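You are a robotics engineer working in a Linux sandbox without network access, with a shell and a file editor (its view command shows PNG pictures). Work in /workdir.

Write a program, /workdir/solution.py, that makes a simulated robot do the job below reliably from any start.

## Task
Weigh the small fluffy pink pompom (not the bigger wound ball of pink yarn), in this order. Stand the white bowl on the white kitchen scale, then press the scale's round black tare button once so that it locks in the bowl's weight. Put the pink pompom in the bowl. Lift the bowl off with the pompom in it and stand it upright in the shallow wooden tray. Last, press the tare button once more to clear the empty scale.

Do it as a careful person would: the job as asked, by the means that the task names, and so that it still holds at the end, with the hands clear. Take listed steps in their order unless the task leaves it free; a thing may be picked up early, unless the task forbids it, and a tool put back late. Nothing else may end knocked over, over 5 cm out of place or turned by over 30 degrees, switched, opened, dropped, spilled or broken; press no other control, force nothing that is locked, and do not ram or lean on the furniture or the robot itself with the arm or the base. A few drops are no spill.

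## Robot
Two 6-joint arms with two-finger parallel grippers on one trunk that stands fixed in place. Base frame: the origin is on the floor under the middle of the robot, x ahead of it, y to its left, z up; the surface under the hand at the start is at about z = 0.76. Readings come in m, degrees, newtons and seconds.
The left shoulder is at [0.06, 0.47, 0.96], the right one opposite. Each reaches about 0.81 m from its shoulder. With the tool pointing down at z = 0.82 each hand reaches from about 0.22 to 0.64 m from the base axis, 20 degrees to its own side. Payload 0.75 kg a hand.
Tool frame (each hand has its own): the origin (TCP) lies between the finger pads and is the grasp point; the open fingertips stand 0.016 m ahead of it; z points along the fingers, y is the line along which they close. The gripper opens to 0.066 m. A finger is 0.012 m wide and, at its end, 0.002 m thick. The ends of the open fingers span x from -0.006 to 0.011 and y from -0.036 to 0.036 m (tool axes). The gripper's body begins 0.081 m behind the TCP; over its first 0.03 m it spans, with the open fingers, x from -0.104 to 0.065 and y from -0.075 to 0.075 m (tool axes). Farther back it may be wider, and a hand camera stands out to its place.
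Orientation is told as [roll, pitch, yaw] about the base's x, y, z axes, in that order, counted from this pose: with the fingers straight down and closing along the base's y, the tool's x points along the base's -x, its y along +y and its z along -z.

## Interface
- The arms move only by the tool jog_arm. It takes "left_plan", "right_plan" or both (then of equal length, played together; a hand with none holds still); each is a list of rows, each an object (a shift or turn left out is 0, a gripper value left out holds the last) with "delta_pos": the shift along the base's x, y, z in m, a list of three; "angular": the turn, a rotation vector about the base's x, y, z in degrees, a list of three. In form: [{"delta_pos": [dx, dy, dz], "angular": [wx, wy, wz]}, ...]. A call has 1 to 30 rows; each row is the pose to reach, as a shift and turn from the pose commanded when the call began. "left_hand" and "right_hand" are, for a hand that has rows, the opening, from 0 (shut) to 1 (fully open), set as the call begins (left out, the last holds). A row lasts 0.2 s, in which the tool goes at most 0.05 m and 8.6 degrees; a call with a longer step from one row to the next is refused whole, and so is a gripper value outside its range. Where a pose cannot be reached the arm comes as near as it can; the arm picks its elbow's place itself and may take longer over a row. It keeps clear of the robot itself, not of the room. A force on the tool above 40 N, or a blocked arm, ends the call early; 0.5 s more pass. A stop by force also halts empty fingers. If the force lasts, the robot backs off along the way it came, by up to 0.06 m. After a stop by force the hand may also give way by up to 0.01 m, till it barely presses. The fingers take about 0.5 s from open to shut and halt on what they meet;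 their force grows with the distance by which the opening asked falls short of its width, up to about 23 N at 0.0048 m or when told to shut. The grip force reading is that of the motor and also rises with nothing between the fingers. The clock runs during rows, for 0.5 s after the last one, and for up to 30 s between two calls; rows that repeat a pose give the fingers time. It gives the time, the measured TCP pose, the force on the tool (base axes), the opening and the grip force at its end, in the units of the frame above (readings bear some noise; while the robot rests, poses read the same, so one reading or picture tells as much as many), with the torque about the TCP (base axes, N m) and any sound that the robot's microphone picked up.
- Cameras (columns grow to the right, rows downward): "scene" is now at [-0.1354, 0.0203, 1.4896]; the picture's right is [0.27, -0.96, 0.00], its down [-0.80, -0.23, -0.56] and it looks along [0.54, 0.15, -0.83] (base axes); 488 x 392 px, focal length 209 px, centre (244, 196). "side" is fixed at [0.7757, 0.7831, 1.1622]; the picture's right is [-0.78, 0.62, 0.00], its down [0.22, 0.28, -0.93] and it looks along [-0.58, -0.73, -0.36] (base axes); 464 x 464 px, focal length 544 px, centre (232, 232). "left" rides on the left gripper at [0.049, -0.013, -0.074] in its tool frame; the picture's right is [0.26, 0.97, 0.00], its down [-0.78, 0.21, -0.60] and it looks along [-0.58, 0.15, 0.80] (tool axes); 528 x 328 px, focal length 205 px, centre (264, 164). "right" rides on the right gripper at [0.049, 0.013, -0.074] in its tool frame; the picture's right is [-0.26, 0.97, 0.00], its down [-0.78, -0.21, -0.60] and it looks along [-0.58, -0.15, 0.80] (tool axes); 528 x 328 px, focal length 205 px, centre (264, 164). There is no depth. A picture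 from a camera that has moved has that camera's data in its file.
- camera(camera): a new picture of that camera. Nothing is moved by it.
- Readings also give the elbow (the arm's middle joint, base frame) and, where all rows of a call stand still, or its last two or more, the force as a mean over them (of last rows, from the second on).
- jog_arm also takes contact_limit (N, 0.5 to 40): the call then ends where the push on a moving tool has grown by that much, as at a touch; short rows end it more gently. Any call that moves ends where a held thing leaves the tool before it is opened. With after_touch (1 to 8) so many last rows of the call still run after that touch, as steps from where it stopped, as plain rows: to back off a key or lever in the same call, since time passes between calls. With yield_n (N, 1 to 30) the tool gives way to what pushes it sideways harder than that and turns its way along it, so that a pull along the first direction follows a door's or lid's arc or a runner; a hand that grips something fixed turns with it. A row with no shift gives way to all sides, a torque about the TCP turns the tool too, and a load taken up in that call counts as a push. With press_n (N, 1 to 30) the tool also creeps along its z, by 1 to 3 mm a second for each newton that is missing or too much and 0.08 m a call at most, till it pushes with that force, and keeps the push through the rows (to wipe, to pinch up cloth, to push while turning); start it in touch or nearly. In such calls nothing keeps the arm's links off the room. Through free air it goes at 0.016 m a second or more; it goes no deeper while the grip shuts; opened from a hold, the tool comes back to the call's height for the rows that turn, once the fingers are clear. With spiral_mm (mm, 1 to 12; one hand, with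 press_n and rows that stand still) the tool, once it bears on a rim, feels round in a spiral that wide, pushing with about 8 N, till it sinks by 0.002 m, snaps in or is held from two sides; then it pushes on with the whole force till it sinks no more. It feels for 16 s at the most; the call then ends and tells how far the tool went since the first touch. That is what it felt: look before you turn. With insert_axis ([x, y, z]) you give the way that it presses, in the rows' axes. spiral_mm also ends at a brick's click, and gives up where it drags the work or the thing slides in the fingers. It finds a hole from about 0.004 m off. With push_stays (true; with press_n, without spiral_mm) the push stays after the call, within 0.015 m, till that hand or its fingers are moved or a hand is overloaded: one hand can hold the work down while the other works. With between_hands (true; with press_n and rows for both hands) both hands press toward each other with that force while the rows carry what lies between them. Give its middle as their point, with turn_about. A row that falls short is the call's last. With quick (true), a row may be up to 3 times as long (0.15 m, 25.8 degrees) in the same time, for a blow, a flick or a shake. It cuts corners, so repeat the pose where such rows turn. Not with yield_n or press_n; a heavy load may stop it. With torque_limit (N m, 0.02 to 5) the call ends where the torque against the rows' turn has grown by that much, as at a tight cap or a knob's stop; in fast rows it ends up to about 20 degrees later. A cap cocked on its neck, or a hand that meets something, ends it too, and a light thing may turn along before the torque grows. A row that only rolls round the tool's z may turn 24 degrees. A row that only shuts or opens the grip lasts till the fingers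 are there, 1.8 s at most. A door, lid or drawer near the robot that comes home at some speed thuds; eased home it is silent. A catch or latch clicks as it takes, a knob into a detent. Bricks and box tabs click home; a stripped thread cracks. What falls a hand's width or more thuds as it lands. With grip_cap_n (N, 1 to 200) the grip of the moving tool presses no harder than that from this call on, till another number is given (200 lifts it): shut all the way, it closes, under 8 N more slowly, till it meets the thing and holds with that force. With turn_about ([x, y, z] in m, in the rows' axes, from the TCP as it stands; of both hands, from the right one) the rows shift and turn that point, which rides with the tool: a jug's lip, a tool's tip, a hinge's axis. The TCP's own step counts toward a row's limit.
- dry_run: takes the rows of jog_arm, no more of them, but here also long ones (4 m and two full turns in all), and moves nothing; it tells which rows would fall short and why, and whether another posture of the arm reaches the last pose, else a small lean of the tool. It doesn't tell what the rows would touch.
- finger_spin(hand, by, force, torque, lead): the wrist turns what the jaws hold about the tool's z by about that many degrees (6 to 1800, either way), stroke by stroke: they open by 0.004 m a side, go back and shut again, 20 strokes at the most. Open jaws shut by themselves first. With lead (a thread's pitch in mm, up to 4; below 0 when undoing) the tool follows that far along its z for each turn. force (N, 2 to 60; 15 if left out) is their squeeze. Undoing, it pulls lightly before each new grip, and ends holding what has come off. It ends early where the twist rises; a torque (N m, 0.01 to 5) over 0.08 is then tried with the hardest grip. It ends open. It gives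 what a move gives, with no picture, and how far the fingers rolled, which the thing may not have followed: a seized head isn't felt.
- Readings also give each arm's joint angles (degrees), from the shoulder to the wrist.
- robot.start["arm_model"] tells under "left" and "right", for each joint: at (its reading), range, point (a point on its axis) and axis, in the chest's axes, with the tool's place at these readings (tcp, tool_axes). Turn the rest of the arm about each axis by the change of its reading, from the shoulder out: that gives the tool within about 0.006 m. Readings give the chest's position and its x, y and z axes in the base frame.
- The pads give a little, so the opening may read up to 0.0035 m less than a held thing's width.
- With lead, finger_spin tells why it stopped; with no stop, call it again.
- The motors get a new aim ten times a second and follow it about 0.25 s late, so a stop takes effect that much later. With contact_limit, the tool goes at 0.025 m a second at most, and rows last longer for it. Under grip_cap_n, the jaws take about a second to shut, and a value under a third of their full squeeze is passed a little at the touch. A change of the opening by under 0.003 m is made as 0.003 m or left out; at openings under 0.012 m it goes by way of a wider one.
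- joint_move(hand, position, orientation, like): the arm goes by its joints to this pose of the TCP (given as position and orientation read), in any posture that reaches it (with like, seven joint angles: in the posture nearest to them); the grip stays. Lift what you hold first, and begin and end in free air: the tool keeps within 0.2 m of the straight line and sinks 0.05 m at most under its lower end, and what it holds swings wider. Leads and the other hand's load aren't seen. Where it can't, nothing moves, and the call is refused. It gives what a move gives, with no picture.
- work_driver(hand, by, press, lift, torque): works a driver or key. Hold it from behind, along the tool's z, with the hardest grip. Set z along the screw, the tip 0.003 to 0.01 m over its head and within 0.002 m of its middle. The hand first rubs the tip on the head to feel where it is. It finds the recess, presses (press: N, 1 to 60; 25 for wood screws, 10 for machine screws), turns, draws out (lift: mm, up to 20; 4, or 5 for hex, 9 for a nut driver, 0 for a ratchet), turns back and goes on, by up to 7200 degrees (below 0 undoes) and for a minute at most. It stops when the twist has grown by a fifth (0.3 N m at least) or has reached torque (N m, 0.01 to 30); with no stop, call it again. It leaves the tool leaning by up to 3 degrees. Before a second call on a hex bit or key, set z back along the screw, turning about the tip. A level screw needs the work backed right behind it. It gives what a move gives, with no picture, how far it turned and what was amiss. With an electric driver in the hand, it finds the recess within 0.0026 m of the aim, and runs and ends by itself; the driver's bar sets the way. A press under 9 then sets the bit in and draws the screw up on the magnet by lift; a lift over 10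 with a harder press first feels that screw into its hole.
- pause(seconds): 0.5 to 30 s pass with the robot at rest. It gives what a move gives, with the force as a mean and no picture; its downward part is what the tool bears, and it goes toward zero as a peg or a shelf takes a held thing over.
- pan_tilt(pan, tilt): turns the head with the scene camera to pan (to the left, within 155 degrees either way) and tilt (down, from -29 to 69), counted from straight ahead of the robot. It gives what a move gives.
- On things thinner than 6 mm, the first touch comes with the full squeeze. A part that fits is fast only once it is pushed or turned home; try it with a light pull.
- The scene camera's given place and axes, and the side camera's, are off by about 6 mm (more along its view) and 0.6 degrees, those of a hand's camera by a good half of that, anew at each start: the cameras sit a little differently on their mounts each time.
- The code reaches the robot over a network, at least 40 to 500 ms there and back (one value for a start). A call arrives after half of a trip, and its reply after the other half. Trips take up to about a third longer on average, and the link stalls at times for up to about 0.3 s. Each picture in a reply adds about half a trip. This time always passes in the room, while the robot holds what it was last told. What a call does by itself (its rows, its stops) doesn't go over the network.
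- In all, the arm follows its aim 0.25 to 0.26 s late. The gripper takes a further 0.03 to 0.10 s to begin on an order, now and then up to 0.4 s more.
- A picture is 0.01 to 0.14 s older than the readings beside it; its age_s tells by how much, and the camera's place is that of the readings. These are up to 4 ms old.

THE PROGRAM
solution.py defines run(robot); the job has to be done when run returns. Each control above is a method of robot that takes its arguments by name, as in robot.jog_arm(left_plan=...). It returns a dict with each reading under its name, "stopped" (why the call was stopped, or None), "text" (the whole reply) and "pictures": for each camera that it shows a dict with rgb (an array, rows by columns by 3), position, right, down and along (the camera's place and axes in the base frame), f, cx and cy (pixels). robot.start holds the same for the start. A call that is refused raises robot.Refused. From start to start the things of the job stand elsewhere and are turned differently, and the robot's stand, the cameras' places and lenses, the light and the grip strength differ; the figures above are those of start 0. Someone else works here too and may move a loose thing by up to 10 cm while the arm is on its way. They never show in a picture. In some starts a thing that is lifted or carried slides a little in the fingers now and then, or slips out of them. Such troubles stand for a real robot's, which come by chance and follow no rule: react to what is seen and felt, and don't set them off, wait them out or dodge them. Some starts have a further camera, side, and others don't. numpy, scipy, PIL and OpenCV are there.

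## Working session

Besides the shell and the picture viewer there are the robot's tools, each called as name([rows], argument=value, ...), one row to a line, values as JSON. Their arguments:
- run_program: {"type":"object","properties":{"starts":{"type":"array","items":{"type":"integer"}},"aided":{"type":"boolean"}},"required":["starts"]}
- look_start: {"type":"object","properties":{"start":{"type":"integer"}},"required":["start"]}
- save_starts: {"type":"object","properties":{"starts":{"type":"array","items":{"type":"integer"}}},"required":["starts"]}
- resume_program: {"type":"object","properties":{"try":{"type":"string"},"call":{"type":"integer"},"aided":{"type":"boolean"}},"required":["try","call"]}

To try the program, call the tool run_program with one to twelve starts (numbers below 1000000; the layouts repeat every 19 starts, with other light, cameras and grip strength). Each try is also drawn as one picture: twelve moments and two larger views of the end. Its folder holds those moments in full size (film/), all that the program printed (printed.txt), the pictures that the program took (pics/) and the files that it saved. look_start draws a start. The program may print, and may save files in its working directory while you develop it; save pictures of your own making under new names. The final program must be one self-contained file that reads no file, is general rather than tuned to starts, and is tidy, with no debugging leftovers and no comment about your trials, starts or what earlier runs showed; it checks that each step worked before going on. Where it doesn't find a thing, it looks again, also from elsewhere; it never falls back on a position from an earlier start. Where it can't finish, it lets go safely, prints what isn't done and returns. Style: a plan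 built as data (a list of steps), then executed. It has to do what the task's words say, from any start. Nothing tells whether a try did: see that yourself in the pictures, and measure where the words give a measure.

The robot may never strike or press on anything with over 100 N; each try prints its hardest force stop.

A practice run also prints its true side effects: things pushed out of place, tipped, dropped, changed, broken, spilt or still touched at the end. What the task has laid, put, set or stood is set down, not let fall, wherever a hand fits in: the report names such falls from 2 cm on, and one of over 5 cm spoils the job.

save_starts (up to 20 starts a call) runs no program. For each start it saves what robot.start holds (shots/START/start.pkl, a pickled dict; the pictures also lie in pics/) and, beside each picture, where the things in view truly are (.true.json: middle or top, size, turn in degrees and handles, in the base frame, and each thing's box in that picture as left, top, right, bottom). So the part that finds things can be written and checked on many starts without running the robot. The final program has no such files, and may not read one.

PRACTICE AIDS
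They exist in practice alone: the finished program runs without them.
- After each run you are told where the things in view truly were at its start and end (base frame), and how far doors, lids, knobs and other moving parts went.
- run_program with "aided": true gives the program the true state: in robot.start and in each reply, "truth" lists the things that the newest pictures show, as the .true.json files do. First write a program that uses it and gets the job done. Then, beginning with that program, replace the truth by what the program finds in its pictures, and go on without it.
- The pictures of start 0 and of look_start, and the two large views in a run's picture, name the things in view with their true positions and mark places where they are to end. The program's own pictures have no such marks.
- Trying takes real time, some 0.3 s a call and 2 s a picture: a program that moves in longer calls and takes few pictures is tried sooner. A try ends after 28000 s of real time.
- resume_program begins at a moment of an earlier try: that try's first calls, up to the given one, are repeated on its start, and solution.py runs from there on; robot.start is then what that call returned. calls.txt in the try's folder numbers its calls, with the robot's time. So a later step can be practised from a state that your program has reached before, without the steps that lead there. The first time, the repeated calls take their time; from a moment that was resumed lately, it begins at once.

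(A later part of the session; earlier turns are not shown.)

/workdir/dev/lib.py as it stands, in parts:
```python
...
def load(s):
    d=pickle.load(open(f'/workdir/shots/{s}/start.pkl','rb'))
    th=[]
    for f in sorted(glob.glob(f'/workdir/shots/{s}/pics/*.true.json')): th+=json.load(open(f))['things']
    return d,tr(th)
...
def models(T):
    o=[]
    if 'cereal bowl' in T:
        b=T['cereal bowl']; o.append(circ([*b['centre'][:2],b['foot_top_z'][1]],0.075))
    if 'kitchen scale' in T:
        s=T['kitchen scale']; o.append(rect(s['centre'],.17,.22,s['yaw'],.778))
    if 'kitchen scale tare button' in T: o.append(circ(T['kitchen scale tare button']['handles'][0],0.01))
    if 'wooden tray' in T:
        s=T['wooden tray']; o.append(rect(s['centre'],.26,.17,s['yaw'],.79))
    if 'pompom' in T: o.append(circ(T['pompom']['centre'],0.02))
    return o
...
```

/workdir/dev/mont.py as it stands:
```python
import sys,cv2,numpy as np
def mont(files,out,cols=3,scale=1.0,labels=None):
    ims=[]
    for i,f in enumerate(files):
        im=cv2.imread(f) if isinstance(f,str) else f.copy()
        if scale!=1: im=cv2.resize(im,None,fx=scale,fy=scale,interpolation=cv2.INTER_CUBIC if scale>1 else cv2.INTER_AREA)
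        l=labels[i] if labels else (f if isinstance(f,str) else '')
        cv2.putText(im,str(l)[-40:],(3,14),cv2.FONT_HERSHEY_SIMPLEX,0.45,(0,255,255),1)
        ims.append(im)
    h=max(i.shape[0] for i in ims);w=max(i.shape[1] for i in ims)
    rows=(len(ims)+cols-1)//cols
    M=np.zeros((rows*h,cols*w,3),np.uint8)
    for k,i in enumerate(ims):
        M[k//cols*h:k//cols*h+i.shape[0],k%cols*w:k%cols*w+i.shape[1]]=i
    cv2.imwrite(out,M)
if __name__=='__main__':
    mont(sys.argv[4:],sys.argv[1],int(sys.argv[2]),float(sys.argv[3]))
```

```bash
cd /workdir; cut -c1-260 runs/003_start0/printed.txt | sed -e "s/'kitchen scale tare button'/btn/; s/the force on the tool changed.*//; s/, None//g" | head -125
```

```text
<class 'list'>
left to [0.3  0.42 1.05]
   left [ 0.038  0.294 -0.024] {} pos [0.3009, 0.4189, 1.0535] cmd-pos [-0.0009  0.0011 -0.0035] F [13.0, -2.3, 7.6] w 0.066 0.0 [11.5, -20.8, 0.0, 112.4, 0.7, 89.2, 11.3] None 2.7
right to [ 0.3  -0.42  1.05]
   right [ 0.026 -0.326 -0.015] {} pos [0.3005, -0.4197, 1.0527] cmd-pos [-0.0006 -0.0004 -0.0028] F [11.8, 2.6, 5.4] w 0.066 0.1 [11.3, -21.0, 0.0, 112.7, 0.7, 88.9, 11.3] None 5.6
PIC survey {'cereal bowl': ([0.302, -0.178, 0.794], 0), 'pompom': ([0.424, 0.197, 0.78]), btn: ([0.344, -0.005, 0.779], -0.0), 'pompom tie': ([0.479, 0.197, 0.764])}
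right to [ 0.243 -0.257  0.912]
   right [-0.058  0.164 -0.14 ] {} pos [0.2427, -0.2567, 0.9182] cmd-pos [-0.0008  0.001  -0.0086] F [0.6, 0.0, 7.6] w 0.066 0.0 [49.5, -17.4, 0.0, 138.4, -0.3, 42.6, 86.5] None 9.8
   right [-0.    -0.    -0.006] {} pos [0.2418, -0.2558, 0.9118] cmd-pos [ 0.      0.0001 -0.0082] F [-1.9, 1.4, 7.4] w 0.066 0.1 [49.1, -16.4, 0.0, 138.8, 1.2, 41.4, 85.7] None 10.8
PIC bowl high {'cereal bowl': ([0.302, -0.178, 0.794], 0), 'pompom': ([0.424, 0.197, 0.78]), btn: ([0.344, -0.005, 0.779], -0.0), 'pompom tie': ([0.479, 0.197, 0.764])}
right to [ 0.251 -0.246  0.864]
   right [ 0.009  0.01  -0.048] {} pos [0.2501, -0.2452, 0.8643] cmd-pos [ 0.0009 -0.0004 -0.0085] F [-0.1, 2.5, 7.3] w 0.0461 0.0 [48.9, -6.6, 0.0, 140.6, 2.7, 30.4, 83.6] None 12.3
PIC bowl low {'cereal bowl': ([0.302, -0.178, 0.794], 0), 'pompom': ([0.424, 0.197, 0.78]), btn: ([0.344, -0.005, 0.779], -0.0), 'pompom tie': ([0.479, 0.197, 0.764])}
right to [ 0.259 -0.235  0.816]
   right [ 0.009  0.011 -0.048] {'contact_limit': 12} pos [0.2588, -0.2362, 0.8153] cmd-pos [ 0.0014  0.0011 -0.0078] F [-0.7, -0.5, 7.9] w 0.0461 0.1 [48.8, 4.3, 0.0, 141.2, 3.9, 18.5, 82.2] None 15.5
PIC bowl at {'cereal bowl': ([0.302, -0.178, 0.794], 0), 'pompom': ([0.424, 0.197, 0.78]), btn: ([0.344, -0.005, 0.779], -0.0), 'pompom tie': ([0.479, 0.197, 0.764])}
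   right [0. 0. 0.] {} pos [0.2584, -0.2349, 0.8152] cmd-pos [ 0.0018 -0.0002 -0.0077] F [-4.8, -4.1, 2.7] w 0.0102 23.1 [49.0, 4.5, 0.0, 141.1, 4.2, 18.4, 81.6] None 17.8
PIC bowl shut {'cereal bowl': ([0.303, -0.181, 0.795], 2), 'pompom': ([0.424, 0.197, 0.78]), btn: ([0.344, -0.005, 0.779], -0.0), 'pompom tie': ([0.479, 0.197, 0.764])}
right to [ 0.259 -0.235  0.856]
   right [0.001 0.    0.041] {} pos [0.253, -0.2423, 0.8421] cmd-pos [0.008  0.0074 0.0062] F [-0.1, 1.1, -15.9] w 0.0102 23.0 [48.8, -1.1, 0.0, 139.5, 3.1, 28.4, 83.4] None 19.9
   right [0.006 0.008 0.014] {} pos [0.2592, -0.2365, 0.8546] cmd-pos [0.0081 0.0092 0.0076] F [3.8, 1.0, -11.7] w 0.0102 23.6 [49.0, -2.9, 0.0, 138.9, 1.8, 28.3, 85.0] None 21.1
PIC bowl lifted {'cereal bowl': ([0.304, -0.187, 0.823], 9), 'pompom': ([0.424, 0.197, 0.78]), btn: ([0.344, -0.005, 0.779], -0.0), 'pompom tie': ([0.479, 0.197, 0.764])}
right to [ 0.409 -0.007  0.856]
   right [0.15  0.23  0.001] {} pos [0.4122, -0.0043, 0.8575] cmd-pos [0.0051 0.0068 0.0061] F [-13.0, -17.7, -3.3] w 0.0102 23.0 [52.9, 40.9, 0.0, 68.4, 0.0, 53.3, 89.7] None 25.8
   right [-0.003 -0.002 -0.001] {} pos [0.4112, -0.0063, 0.8564] cmd-pos [0.0032 0.0064 0.0057] F [-13.4, -19.6, -2.6] w 0.0102 22.8 [52.9, 41.2, 0.0, 68.0, -0.1, 54.6, 89.8] None 26.8
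PIC bowl over {'cereal bowl': ([0.455, 0.044, 0.825], 9), 'pompom': ([0.424, 0.197, 0.78]), btn: ([0.344, -0.005, 0.779], -0.0), 'pompom tie': ([0.479, 0.197, 0.764])}
   right [ 0.     0.    -0.012] {'contact_limit': 6} pos [0.4119, -0.0043, 0.8482] cmd-pos [0.0025 0.0044 0.0019] F [-0.4, -1.9, 2.3] w 0.0102 22.9 [53.0, 42.1, 0.0, 67.9, -0.1, 53.5, 89.8] None 29.1
   right [ 0.     0.    -0.012] {'contact_limit': 6} pos [0.4131, -0.0027, 0.842] cmd-pos [ 0.0013  0.0028 -0.0039] F [1.4, 2.4, 5.7] w 0.01 23.0 [53.0, 42.6, 0.0, 68.4, -0.1, 51.8, 89.9] None 30.4
   right [ 0.     0.    -0.012] {'contact_limit': 6} pos [0.4141, -0.0008, 0.8327] cmd-pos [ 0.0003  0.0009 -0.0066] F [3.9, 5.2, 1.9] w 0.0099 22.5 [53.0, 43.5, 0.0, 68.6, -0.1, 50.3, 89.9] stopped in row 2 (right hand): 
     TEXT ["stopped in row 2 (right hand): 
PIC bowl down {'cereal bowl': ([0.46, 0.051, 0.812], 0), 'pompom': ([0.424, 0.197, 0.78]), btn: ([0.344, -0.005, 0.779], -0.0), 'pompom tie': ([0.479, 0.197, 0.764])}
   right [0. 0. 0.] {} pos [0.4141, -0.0007, 0.8326] cmd-pos [ 0.0003  0.0008 -0.0065] F [4.3, 5.1, 1.2] w 0.0399 0.1 [53.0, 43.5, 0.0, 68.7, -0.1, 50.2, 89.9] None 34.9
PIC bowl open {'cereal bowl': ([0.46, 0.051, 0.812], 0), 'pompom': ([0.424, 0.197, 0.78]), btn: ([0.344, -0.005, 0.779], -0.0), 'pompom tie': ([0.479, 0.197, 0.764])}
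right to [ 0.396 -0.024  0.911]
   right [-0.018 -0.024  0.078] {} pos [0.3962, -0.023, 0.8993] cmd-pos [ 0.0001 -0.0005  0.0051] F [13.1, 18.3, -2.4] w 0.0399 0.0 [53.0, 34.3, 0.0, 71.6, 0.0, 58.8, 89.9] None 36.6
PIC bowl left {'cereal bowl': ([0.46, 0.051, 0.812], 0), 'pompom': ([0.424, 0.197, 0.78]), btn: ([0.344, -0.005, 0.779], -0.0), 'pompom tie': ([0.479, 0.197, 0.764])}
right to [ 0.344 -0.005  0.901]
   right [-0.052  0.018  0.002] {} pos [0.3471, -0.0062, 0.9201] cmd-pos [-0.003   0.0007 -0.014 ] F [-11.6, -19.2, -2.2] w 0.0 18.0 [57.7, 34.7, 0.0, 65.9, 1.5, 70.5, 57.8] None 39.5
   right [-0.003  0.001 -0.019] {} pos [0.3449, -0.0032, 0.9054] cmd-pos [-0.0039 -0.0011 -0.0184] F [2.3, 2.3, 6.1] w 0.0 18.1 [58.6, 36.0, 0.0, 66.4, 0.1, 69.2, 58.1] None 40.5
   right [-0.001 -0.002 -0.004] {} pos [0.3441, -0.0039, 0.9019] cmd-pos [-0.004  -0.0022 -0.0193] F [1.4, 2.8, 5.1] w 0.0 18.2 [58.7, 36.2, 0.0, 66.8, 0.0, 68.9, 58.6] None 41.5
PIC button high {'cereal bowl': ([0.46, 0.051, 0.812], 0), 'pompom': ([0.424, 0.197, 0.78]), btn: ([0.344, -0.005, 0.779], -0.0), 'pompom tie': ([0.479, 0.197, 0.764])}
right to [ 0.344 -0.005  0.826]
   right [-0.    -0.001 -0.076] {} pos [0.3419, -0.0057, 0.8273] cmd-pos [-0.0019 -0.0015 -0.0206] F [1.9, 2.8, 5.2] w 0.0 18.4 [58.8, 41.0, 0.0, 73.1, -0.1, 58.0, 58.8] None 43.3
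PIC button low {'cereal bowl': ([0.46, 0.051, 0.812], 0), 'pompom': ([0.424, 0.197, 0.78]), btn: ([0.344, -0.005, 0.779], -0.0), 'pompom tie': ([0.479, 0.197, 0.764])}
   right [ 0.    0.   -0.05] {'contact_limit': 8} pos [0.3421, -0.0058, 0.7939] cmd-pos [-0.0021 -0.0014 -0.0372] F [2.7, 6.4, 3.2] w 0.0 18.4 [58.8, 43.9, 0.0, 74.6, -0.1, 53.4, 58.8] stopped in row 9 (right hand): 
     TEXT ['heard: click', "stopped in row 9 (right hand): 
PIC button pressed {'cereal bowl': ([0.46, 0.051, 0.812], 0), 'pompom': ([0.424, 0.197, 0.78]), btn: ([0.344, -0.005, 0.777], 0.002), 'pompom tie': ([0.479, 0.197, 0.764])}
right to [ 0.344 -0.005  0.901]
   right [0.002 0.001 0.107] {} pos [0.3424, -0.0043, 0.8824] cmd-pos [-0.0005 -0.0021 -0.0186] F [-0.4, 0.8, -6.9] w 0.0 18.3 [58.8, 38.3, 0.0, 66.8, 0.0, 68.6, 58.7] None 49.0
   right [ 0.002 -0.001  0.019] {} pos [0.3428, -0.0037, 0.9016] cmd-pos [ 0.0007 -0.0034 -0.0192] F [0.1, 1.0, -7.5] w 0.0 18.2 [58.8, 36.4, 0.0, 66.4, -0.1, 69.5, 58.7] None 50.0
PIC button after {'cereal bowl': ([0.46, 0.051, 0.812], 0), 'pompom': ([0.424, 0.197, 0.78]), btn: ([0.344, -0.005, 0.779], -0.0), 'pompom tie': ([0.479, 0.197, 0.764])}
right to [ 0.3  -0.42  1.05]
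   right [-0.043 -0.416  0.148] {} pos [0.3061, -0.4152, 1.073] cmd-pos [-0.0054 -0.0082 -0.0422] F [2.3, 0.9, -8.7] w 0.066 0.1 [10.4, -20.3, 0.0, 108.3, 2.7, 91.8, 10.6] None 54.5
left to [0.424 0.197 0.92 ]
   left [ 0.125 -0.223 -0.133] {} pos [0.421, 0.2013, 0.9173] cmd-pos [ 0.0037 -0.0047  0.    ] F [-14.0, 10.2, -1.7] w 0.066 0.1 [36.6, 22.3, 0.0, 86.8, 0.1, 71.7, 36.7] None 57.3
   left [ 0.003 -0.004  0.003] {} pos [0.4246, 0.1961, 0.92] cmd-pos [ 0.0031 -0.0038  0.    ] F [-15.1, 11.3, -2.2] w 0.066 0.0 [36.9, 22.7, 0.0, 85.5, 0.1, 71.7, 36.8] None 58.2
PIC pom high {'cereal bowl': ([0.46, 0.051, 0.812], 0), 'pompom': ([0.424, 0.197, 0.78]), btn: ([0.344, -0.005, 0.779], -0.0), 'pompom tie': ([0.479, 0.197, 0.764])}
left to [0.424 0.197 0.84 ]
   left [-0.001  0.001 -0.08 ] {} pos [0.427, 0.194, 0.8468] cmd-pos [ 0.0001 -0.0008 -0.0068] F [4.0, -1.6, 5.3] w 0.066 0.1 [37.0, 28.5, 0.0, 91.1, -0.2, 59.5, 37.0] None 60.0
   left [-0.003  0.003 -0.007] {} pos [0.4241, 0.1963, 0.8393] cmd-pos [ 0.     -0.0001 -0.0061] F [2.8, -1.0, 5.1] w 0.066 0.0 [37.0, 28.9, 0.0, 92.2, -0.2, 58.5, 37.0] None 61.0
PIC pom low {'cereal bowl': ([0.46, 0.051, 0.812], 0), 'pompom': ([0.424, 0.197, 0.78]), btn: ([0.344, -0.005, 0.779], -0.0), 'pompom tie': ([0.479, 0.197, 0.764])}
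left to [0.424 0.197 0.783]
   left [-0.     0.001 -0.056] {'contact_limit': 12} pos [0.423, 0.1971, 0.7831] cmd-pos [ 0.001  -0.0002 -0.0062] F [3.7, -2.8, 5.9] w 0.066 0.1 [37.0, 35.0, 0.0, 93.9, -0.2, 51.1, 37.1] None 64.4
PIC pom at {'cereal bowl': ([0.46, 0.051, 0.812], 0), 'pompom': ([0.424, 0.197, 0.78]), btn: ([0.344, -0.005, 0.779], -0.0), 'pompom tie': ([0.479, 0.197, 0.764])}
   left [0. 0. 0.] {'grip_cap_n': 8} pos [0.4218, 0.1987, 0.7791] cmd-pos [ 0.0022 -0.0018 -0.0022] F [-4.1, 4.0, 2.6] w 0.0077 9.1 [36.9, 35.5, 0.0, 94.0, 0.0, 51.1, 36.6] None 70.9
PIC pom shut {'cereal bowl': ([0.46, 0.051, 0.812], 0), 'pompom': ([0.425, 0.197, 0.78]), btn: ([0.344, -0.005, 0.779], -0.0), 'pompom tie': ([0.483, 0.196, 0.764])}
left to [0.424 0.197 0.89 ]
   left [ 0.002 -0.002  0.111] {} pos [0.4205, 0.1988, 0.8685] cmd-pos [ 0.0057 -0.0036  0.0193] F [-2.0, 1.8, -8.1] w 0.0077 8.9 [37.0, 27.4, 0.0, 88.5, 0.0, 67.0, 36.6] None 73.2
   left [ 0.004 -0.002  0.021] {} pos [0.4241, 0.1959, 0.8911] cmd-pos [ 0.0056 -0.0025  0.0182] F [2.4, -0.6, -7.7] w 0.0077 8.4 [37.0, 24.5, 0.0, 88.4, 0.1, 66.8, 37.1] None 74.2
PIC pom lifted {'cereal bowl': ([0.46, 0.051, 0.812], 0), 'pompom': ([0.427, 0.194, 0.892]), btn: ([0.344, -0.005, 0.779], -0.0), 'pompom tie': ([0.45, 0.2, 0.852])}
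left to [0.46  0.051 0.89 ]
   left [ 0.036 -0.145 -0.001] {} pos [0.4604, 0.0537, 0.9051] cmd-pos [ 0.0052 -0.0052  0.0031] F [-17.1, 17.8, -2.4] w 0.0077 8.9 [46.2, 39.2, 0.0, 61.5, -0.3, 65.7, 46.6] None 76.7
   left [-0.    -0.003 -0.015] {} pos [0.4621, 0.0497, 0.8908] cmd-pos [ 0.0031 -0.0039  0.0023] F [-19.3, 19.8, -2.8] w 0.0077 9.0 [46.3, 41.8, 0.0, 59.3, -0.1, 66.5, 46.5] None 77.7
PIC pom over {'cereal bowl': ([0.46, 0.051, 0.812], 0), 'pompom': ([0.465, 0.048, 0.893]), btn: ([0.344, -0.005, 0.779], -0.0), 'pompom tie': ([0.489, 0.054, 0.855])}
left to [0.46  0.051 0.815]
   left [-0.002  0.001 -0.076] {'contact_limit': 8} pos [0.4617, 0.0495, 0.8847] cmd-pos [ 0.0014 -0.0024 -0.0674] F [-10.5, 12.1, -4.5] w 0.0077 8.6 [46.3, 42.3, 0.0, 59.6, -0.1, 66.0, 46.4] stopped in row 1 (left hand): 
     TEXT ["stopped in row 1 (left hand): 
PIC pom in {'cereal bowl': ([0.46, 0.051, 0.812], 0), 'pompom': ([0.465, 0.048, 0.888]), btn: ([0.344, -0.005, 0.779], -0.0), 'pompom tie': ([0.489, 0.052, 0.85])}
   left [0. 0. 0.] {'grip_cap_n': 200} pos [0.462, 0.0492, 0.8864] cmd-pos [ 0.0011 -0.0021 -0.0691] F [-4.1, 4.1, -1.7] w 0.0532 0.0 [46.3, 42.3, 0.0, 59.3, -0.1, 66.3, 46.4] None 83.5
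PIC pom open {'cereal bowl': ([0.46, 0.051, 0.812], 0), 'pompom': ([0.47, 0.039, 0.806]), btn: ([0.344, -0.005, 0.779], -0.0), 'pompom tie': ([0.473, 0.068, 0.792])}
left to [0.46  0.051 0.9  ]
   left [-0.002  0.002  0.014] {} pos [0.4598, 0.0514, 0.8917] cmd-pos [ 0.0013 -0.0025 -0.0608] F [-9.9, 9.0, -7.0] w 0.0532 0.0 [46.4, 42.3, 0.0, 58.0, -0.1, 68.9, 46.1] None 84.9
PIC pom left {'cereal bowl': ([0.46, 0.051, 0.812], 0), 'pompom': ([0.47, 0.039, 0.806]), btn: ([0.344, -0.005, 0.779], -0.0), 'pompom tie': ([0.473, 0.068, 0.792])}
left to [0.392 0.122 0.93 ]
   left [-0.068  0.071  0.038] {} pos [0.3957, 0.1182, 0.9346] cmd-pos [-0.0025  0.0016 -0.0653] F [15.3, -13.7, -0.1] w 0.066 0.1 [47.0, 18.3, 0.0, 91.0, -2.0, 55.6, 91.8] None 88.4
   left [-0.004  0.004 -0.004] {} pos [0.3904, 0.1216, 0.9313] cmd-pos [-0.0009  0.0023 -0.0664] F [12.8, -15.3, 0.6] w 0.066 0.0 [46.6, 16.9, 0.0, 93.8, -0.3, 53.2, 90.5] None 89.4
PIC bowl high {'cereal bowl': ([0.46, 0.051, 0.812], 0), 'pompom': ([0.47, 0.039, 0.806]), btn: ([0.344, -0.005, 0.779], -0.0), 'pompom tie': ([0.473, 0.068, 0.792])}
left to [0.401 0.112 0.882]
   left [ 0.011 -0.009 -0.049] {} pos [0.4024, 0.1129, 0.9012] cmd-pos [-0.0019  0.0017 -0.0856] F [1.7, -2.7, 6.8] w 0.0461 0.1 [46.0, 20.6, 0.0, 94.9, 0.6, 46.3, 89.0] None 90.9
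   left [-0.001 -0.001 -0.019] {} pos [0.4015, 0.116, 0.8798] cmd-pos [-0.0019 -0.002  -0.0833] F [-2.6, 4.2, 3.6] w 0.0461 0.1 [46.0, 23.1, 0.0, 94.9, 0.0, 46.1, 89.8] None 91.9
   left [-0.    -0.004  0.002] {} pos [0.399, 0.114, 0.8785] cmd-pos [ 0.0006 -0.0036 -0.0798] F [-11.1, 14.1, -0.2] w 0.0461 0.1 [46.4, 23.2, 0.0, 94.8, -0.2, 46.3, 90.4] None 92.8
PIC bowl low {'cereal bowl': ([0.46, 0.051, 0.812], 0), 'pompom': ([0.47, 0.039, 0.806]), btn: ([0.344, -0.005, 0.779], -0.0), 'pompom tie': ([0.473, 0.068, 0.792])}
left to [0.411 0.102 0.834]
   left [ 0.012 -0.012 -0.044] {'contact_limit': 12} pos [0.4071, 0.1031, 0.8324] cmd-pos [ 0.0044 -0.0044 -0.0782] F [-13.1, 11.5, 3.0] w 0.0461 0.0 [46.5, 30.0, 0.0, 93.5, 0.4, 41.1, 89.7] None 95.9
   left [ 0.004 -0.001  0.002] {'contact_limit': 12} pos [0.4106, 0.1009, 0.8348] cmd-pos [ 0.0048 -0.0029 -0.079 ] F [-12.2, 12.5, 2.9] w 0.0461 0.1 [46.5, 30.1, 0.0, 92.8, 0.0, 41.0, 89.6] None 96.9
PIC bowl at {'cereal bowl': ([0.46, 0.051, 0.812], 0), 'pompom': ([0.47, 0.039, 0.806]), btn: ([0.344, -0.005, 0.779], -0.0), 'pompom tie': ([0.473, 0.068, 0.792])}
   left [0. 0. 0.] {} pos [0.4125, 0.1004, 0.8347] cmd-pos [ 0.0029 -0.0024 -0.0789] F [-3.9, 3.2, 3.6] w 0.0109 22.6 [46.4, 30.3, 0.0, 92.6, -0.1, 40.9, 90.1] None 99.3
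PIC bowl shut {'cereal bowl': ([0.464, 0.048, 0.812], 1), 'pompom': ([0.473, 0.036, 0.806]), btn: ([0.344, -0.005, 0.779], -0.0), 'pompom tie': ([0.477, 0.064, 0.792])}
left to [0.411 0.102 0.866]
   left [-0.002  0.002  0.031] {} pos [0.4075, 0.1056, 0.8404] cmd-pos [ 0.0064 -0.0057 -0.0533] F [-2.3, 1.1, -13.6] w 0.0109 23.0 [46.4, 29.9, 0.0, 91.3, -0.1, 45.6, 90.1] None 101.4
   left [ 0.003 -0.003  0.026] {} pos [0.4108, 0.1021, 0.8629] cmd-pos [ 0.0065 -0.0054 -0.0502] F [-0.4, 0.5, -13.9] w 0.0109 23.1 [46.3, 27.5, 0.0, 91.0, 0.2, 46.0, 89.8] None 102.6
   left [0.    0.    0.003] {} pos [0.412, 0.1012, 0.8691] cmd-pos [ 0.0055 -0.0043 -0.0533] F [7.5, -10.3, -8.2] w 0.0109 23.2 [46.3, 26.9, 0.0, 90.9, 0.2, 46.0, 89.9] None 103.5
PIC bowl lifted {'cereal bowl': ([0.462, 0.049, 0.845], 3), 'pompom': ([0.471, 0.036, 0.838]), btn: ([0.344, -0.005, 0.779], -0.0), 'pompom tie': ([0.475, 0.064, 0.825])}
left to [0.345 0.435 0.866]
   left [-0.067  0.334 -0.003] {} pos [0.3506, 0.4287, 0.8887] cmd-pos [-0.0004  0.0018 -0.076 ] F [16.1, -0.4, -8.2] w 0.0109 23.3 [-4.5, -4.1, 0.0, 132.4, 24.6, 50.4, -0.1] None 109.1
   left [-0.006  0.006 -0.023] {} pos [0.3448, 0.4364, 0.8748] cmd-pos [-0.0005  0.0001 -0.0848] F [3.6, 2.1, 3.2] w 0.0109 23.0 [-4.2, -4.2, 0.0, 135.4, 22.5, 45.7, -0.2] None 110.2
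   left [-0.    -0.002 -0.009] {} pos [0.3447, 0.436, 0.8666] cmd-pos [-0.0004 -0.0012 -0.0854] F [0.0, 1.9, 4.8] w 0.0109 22.6 [-3.9, -2.7, 0.0, 135.5, 22.4, 44.6, 0.3] None 111.2
PIC bowl over {'cereal bowl': ([0.372, 0.37, 0.839], 3), 'pompom': ([0.375, 0.355, 0.832]), btn: ([0.344, -0.005, 0.779], -0.0), 'pompom tie': ([0.39, 0.379, 0.82])}
   left [ 0.     0.    -0.012] {'contact_limit': 6} pos [0.3451, 0.4359, 0.8547] cmd-pos [-0.0008 -0.0011 -0.0855] F [2.7, 1.0, 5.4] w 0.0109 22.8 [-3.7, -0.7, 0.0, 136.2, 23.2, 42.1, -0.3] None 113.6
   left [ 0.     0.    -0.012] {'contact_limit': 6} pos [0.3462, 0.4351, 0.8432] cmd-pos [-0.0019 -0.0003 -0.086 ] F [2.8, 0.8, 5.0] w 0.0109 23.1 [-3.6, 1.4, 0.0, 136.8, 24.5, 39.6, -2.1] None 114.9
   left [ 0.     0.    -0.012] {'contact_limit': 6} pos [0.3464, 0.4348, 0.8308] cmd-pos [-0.0021 -0.     -0.0856] F [2.2, 0.1, 5.5] w 0.0109 23.0 [-3.6, 3.6, 0.0, 137.4, 26.1, 37.1, -4.0] None 116.1
   left [ 0.     0.    -0.012] {'contact_limit': 6} pos [0.3474, 0.4347, 0.8211] cmd-pos [-0.0031  0.0001 -0.0879] F [4.4, 1.1, 1.9] w 0.0109 22.7 [-3.6, 5.3, 0.0, 137.9, 27.9, 34.7, -6.2] stopped in row 2 (left hand): 
     TEXT ["stopped in row 2 (left hand): 
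PIC bowl down {'cereal bowl': ([0.374, 0.368, 0.798], 0), 'pompom': ([0.378, 0.352, 0.792]), btn: ([0.344, -0.005, 0.779], -0.0), 'pompom tie': ([0.393, 0.376, 0.778])}
   left [0. 0. 0.] {} pos [0.3473, 0.4346, 0.8211] cmd-pos [-0.003   0.0002 -0.0879] F [4.2, 0.8, 0.9] w 0.0398 0.1 [-3.6, 5.3, 0.0, 138.0, 28.0, 34.7, -6.2] None 121.0
PIC bowl open {'cereal bowl': ([0.374, 0.368, 0.798], 0), 'pompom': ([0.378, 0.352, 0.792]), btn: ([0.344, -0.005, 0.779], -0.0), 'pompom tie': ([0.393, 0.376, 0.778])}
left to [0.337 0.455 0.896]
   left [-0.01   0.021  0.075] {} pos [0.3345, 0.4538, 0.8878] cmd-pos [-0.0004  0.0018 -0.0798] F [-0.7, -1.5, -11.7] w 0.0398 0.0 [-7.8, -6.3, 0.0, 134.3, 20.0, 51.8, -0.1] None 122.8
PIC bowl left {'cereal bowl': ([0.374, 0.368, 0.798], 0), 'pompom': ([0.378, 0.352, 0.792]), btn: ([0.344, -0.005, 0.779], -0.0), 'pompom tie': ([0.393, 0.376, 0.778])}
left to [0.3  0.42 1.05]
   left [-0.035 -0.034  0.162] {} pos [0.305, 0.4232, 1.0502] cmd-pos [-0.0054 -0.0014 -0.08  ] F [1.5, 0.9, -9.9] w 0.0658 0.1 [10.4, -20.8, 0.0, 113.0, 0.5, 87.7, 10.2] None 125.6
right to [ 0.344 -0.005  0.901]
   right [ 0.038  0.412 -0.175] {} pos [0.3425, -0.008, 0.8963] cmd-pos [-0.0034 -0.0034 -0.0409] F [-10.2, -18.0, -2.8] w 0.0 16.5 [58.7, 36.0, 0.0, 68.2, -0.5, 68.4, 59.0] None 129.3
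   right [0.001 0.003 0.005] {} pos [0.344, -0.0033, 0.9006] cmd-pos [-0.0034 -0.0051 -0.0405] F [-11.6, -17.6, -2.3] w 0.0 16.6 [58.8, 36.3, 0.0, 66.9, -0.2, 68.6, 58.4] None 130.3
PIC button high {'cereal bowl': ([0.374, 0.368, 0.798], 0), 'pompom': ([0.378, 0.352, 0.792]), btn: ([0.344, -0.005, 0.779], -0.0), 'pompom tie': ([0.393, 0.376, 0.778])}
```

View /workdir/runs/003_start0/film.png

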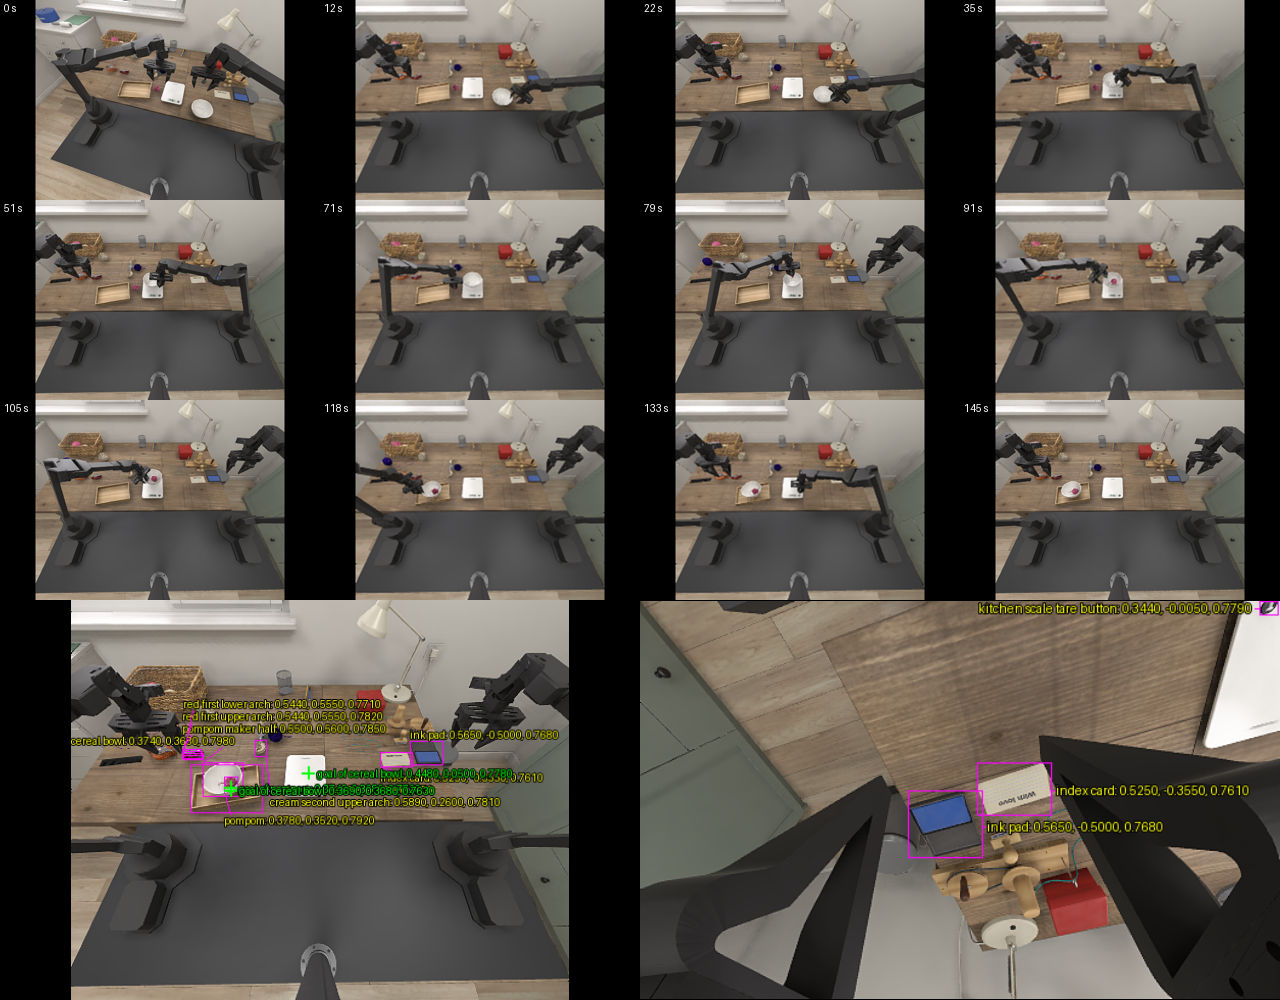

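```bash
cd /workdir; cat > dev/vlog.py <<'E'
from lib import *
log,mlog=pickle.load(open(sys.argv[1]+'/log.pkl','rb'))
cams=sys.argv[2].split(',')
L=[l for l in log if l['cam'] in cams]
if len(sys.argv)>5: L=L[int(sys.argv[5]):int(sys.argv[6])]
mont([l['pic']['rgb'][...,::-1] for l in L],'/workdir/dev/m1.png',int(sys.argv[3]),float(sys.argv[4]),[l['label'] for l in L])
E
python3 dev/vlog.py runs/003_start0 right 4 0.9; cp dev/m1.png dev/m2.png; python3 dev/vlog.py runs/003_start0 left 4 0.9
```

```text
(no output)
```

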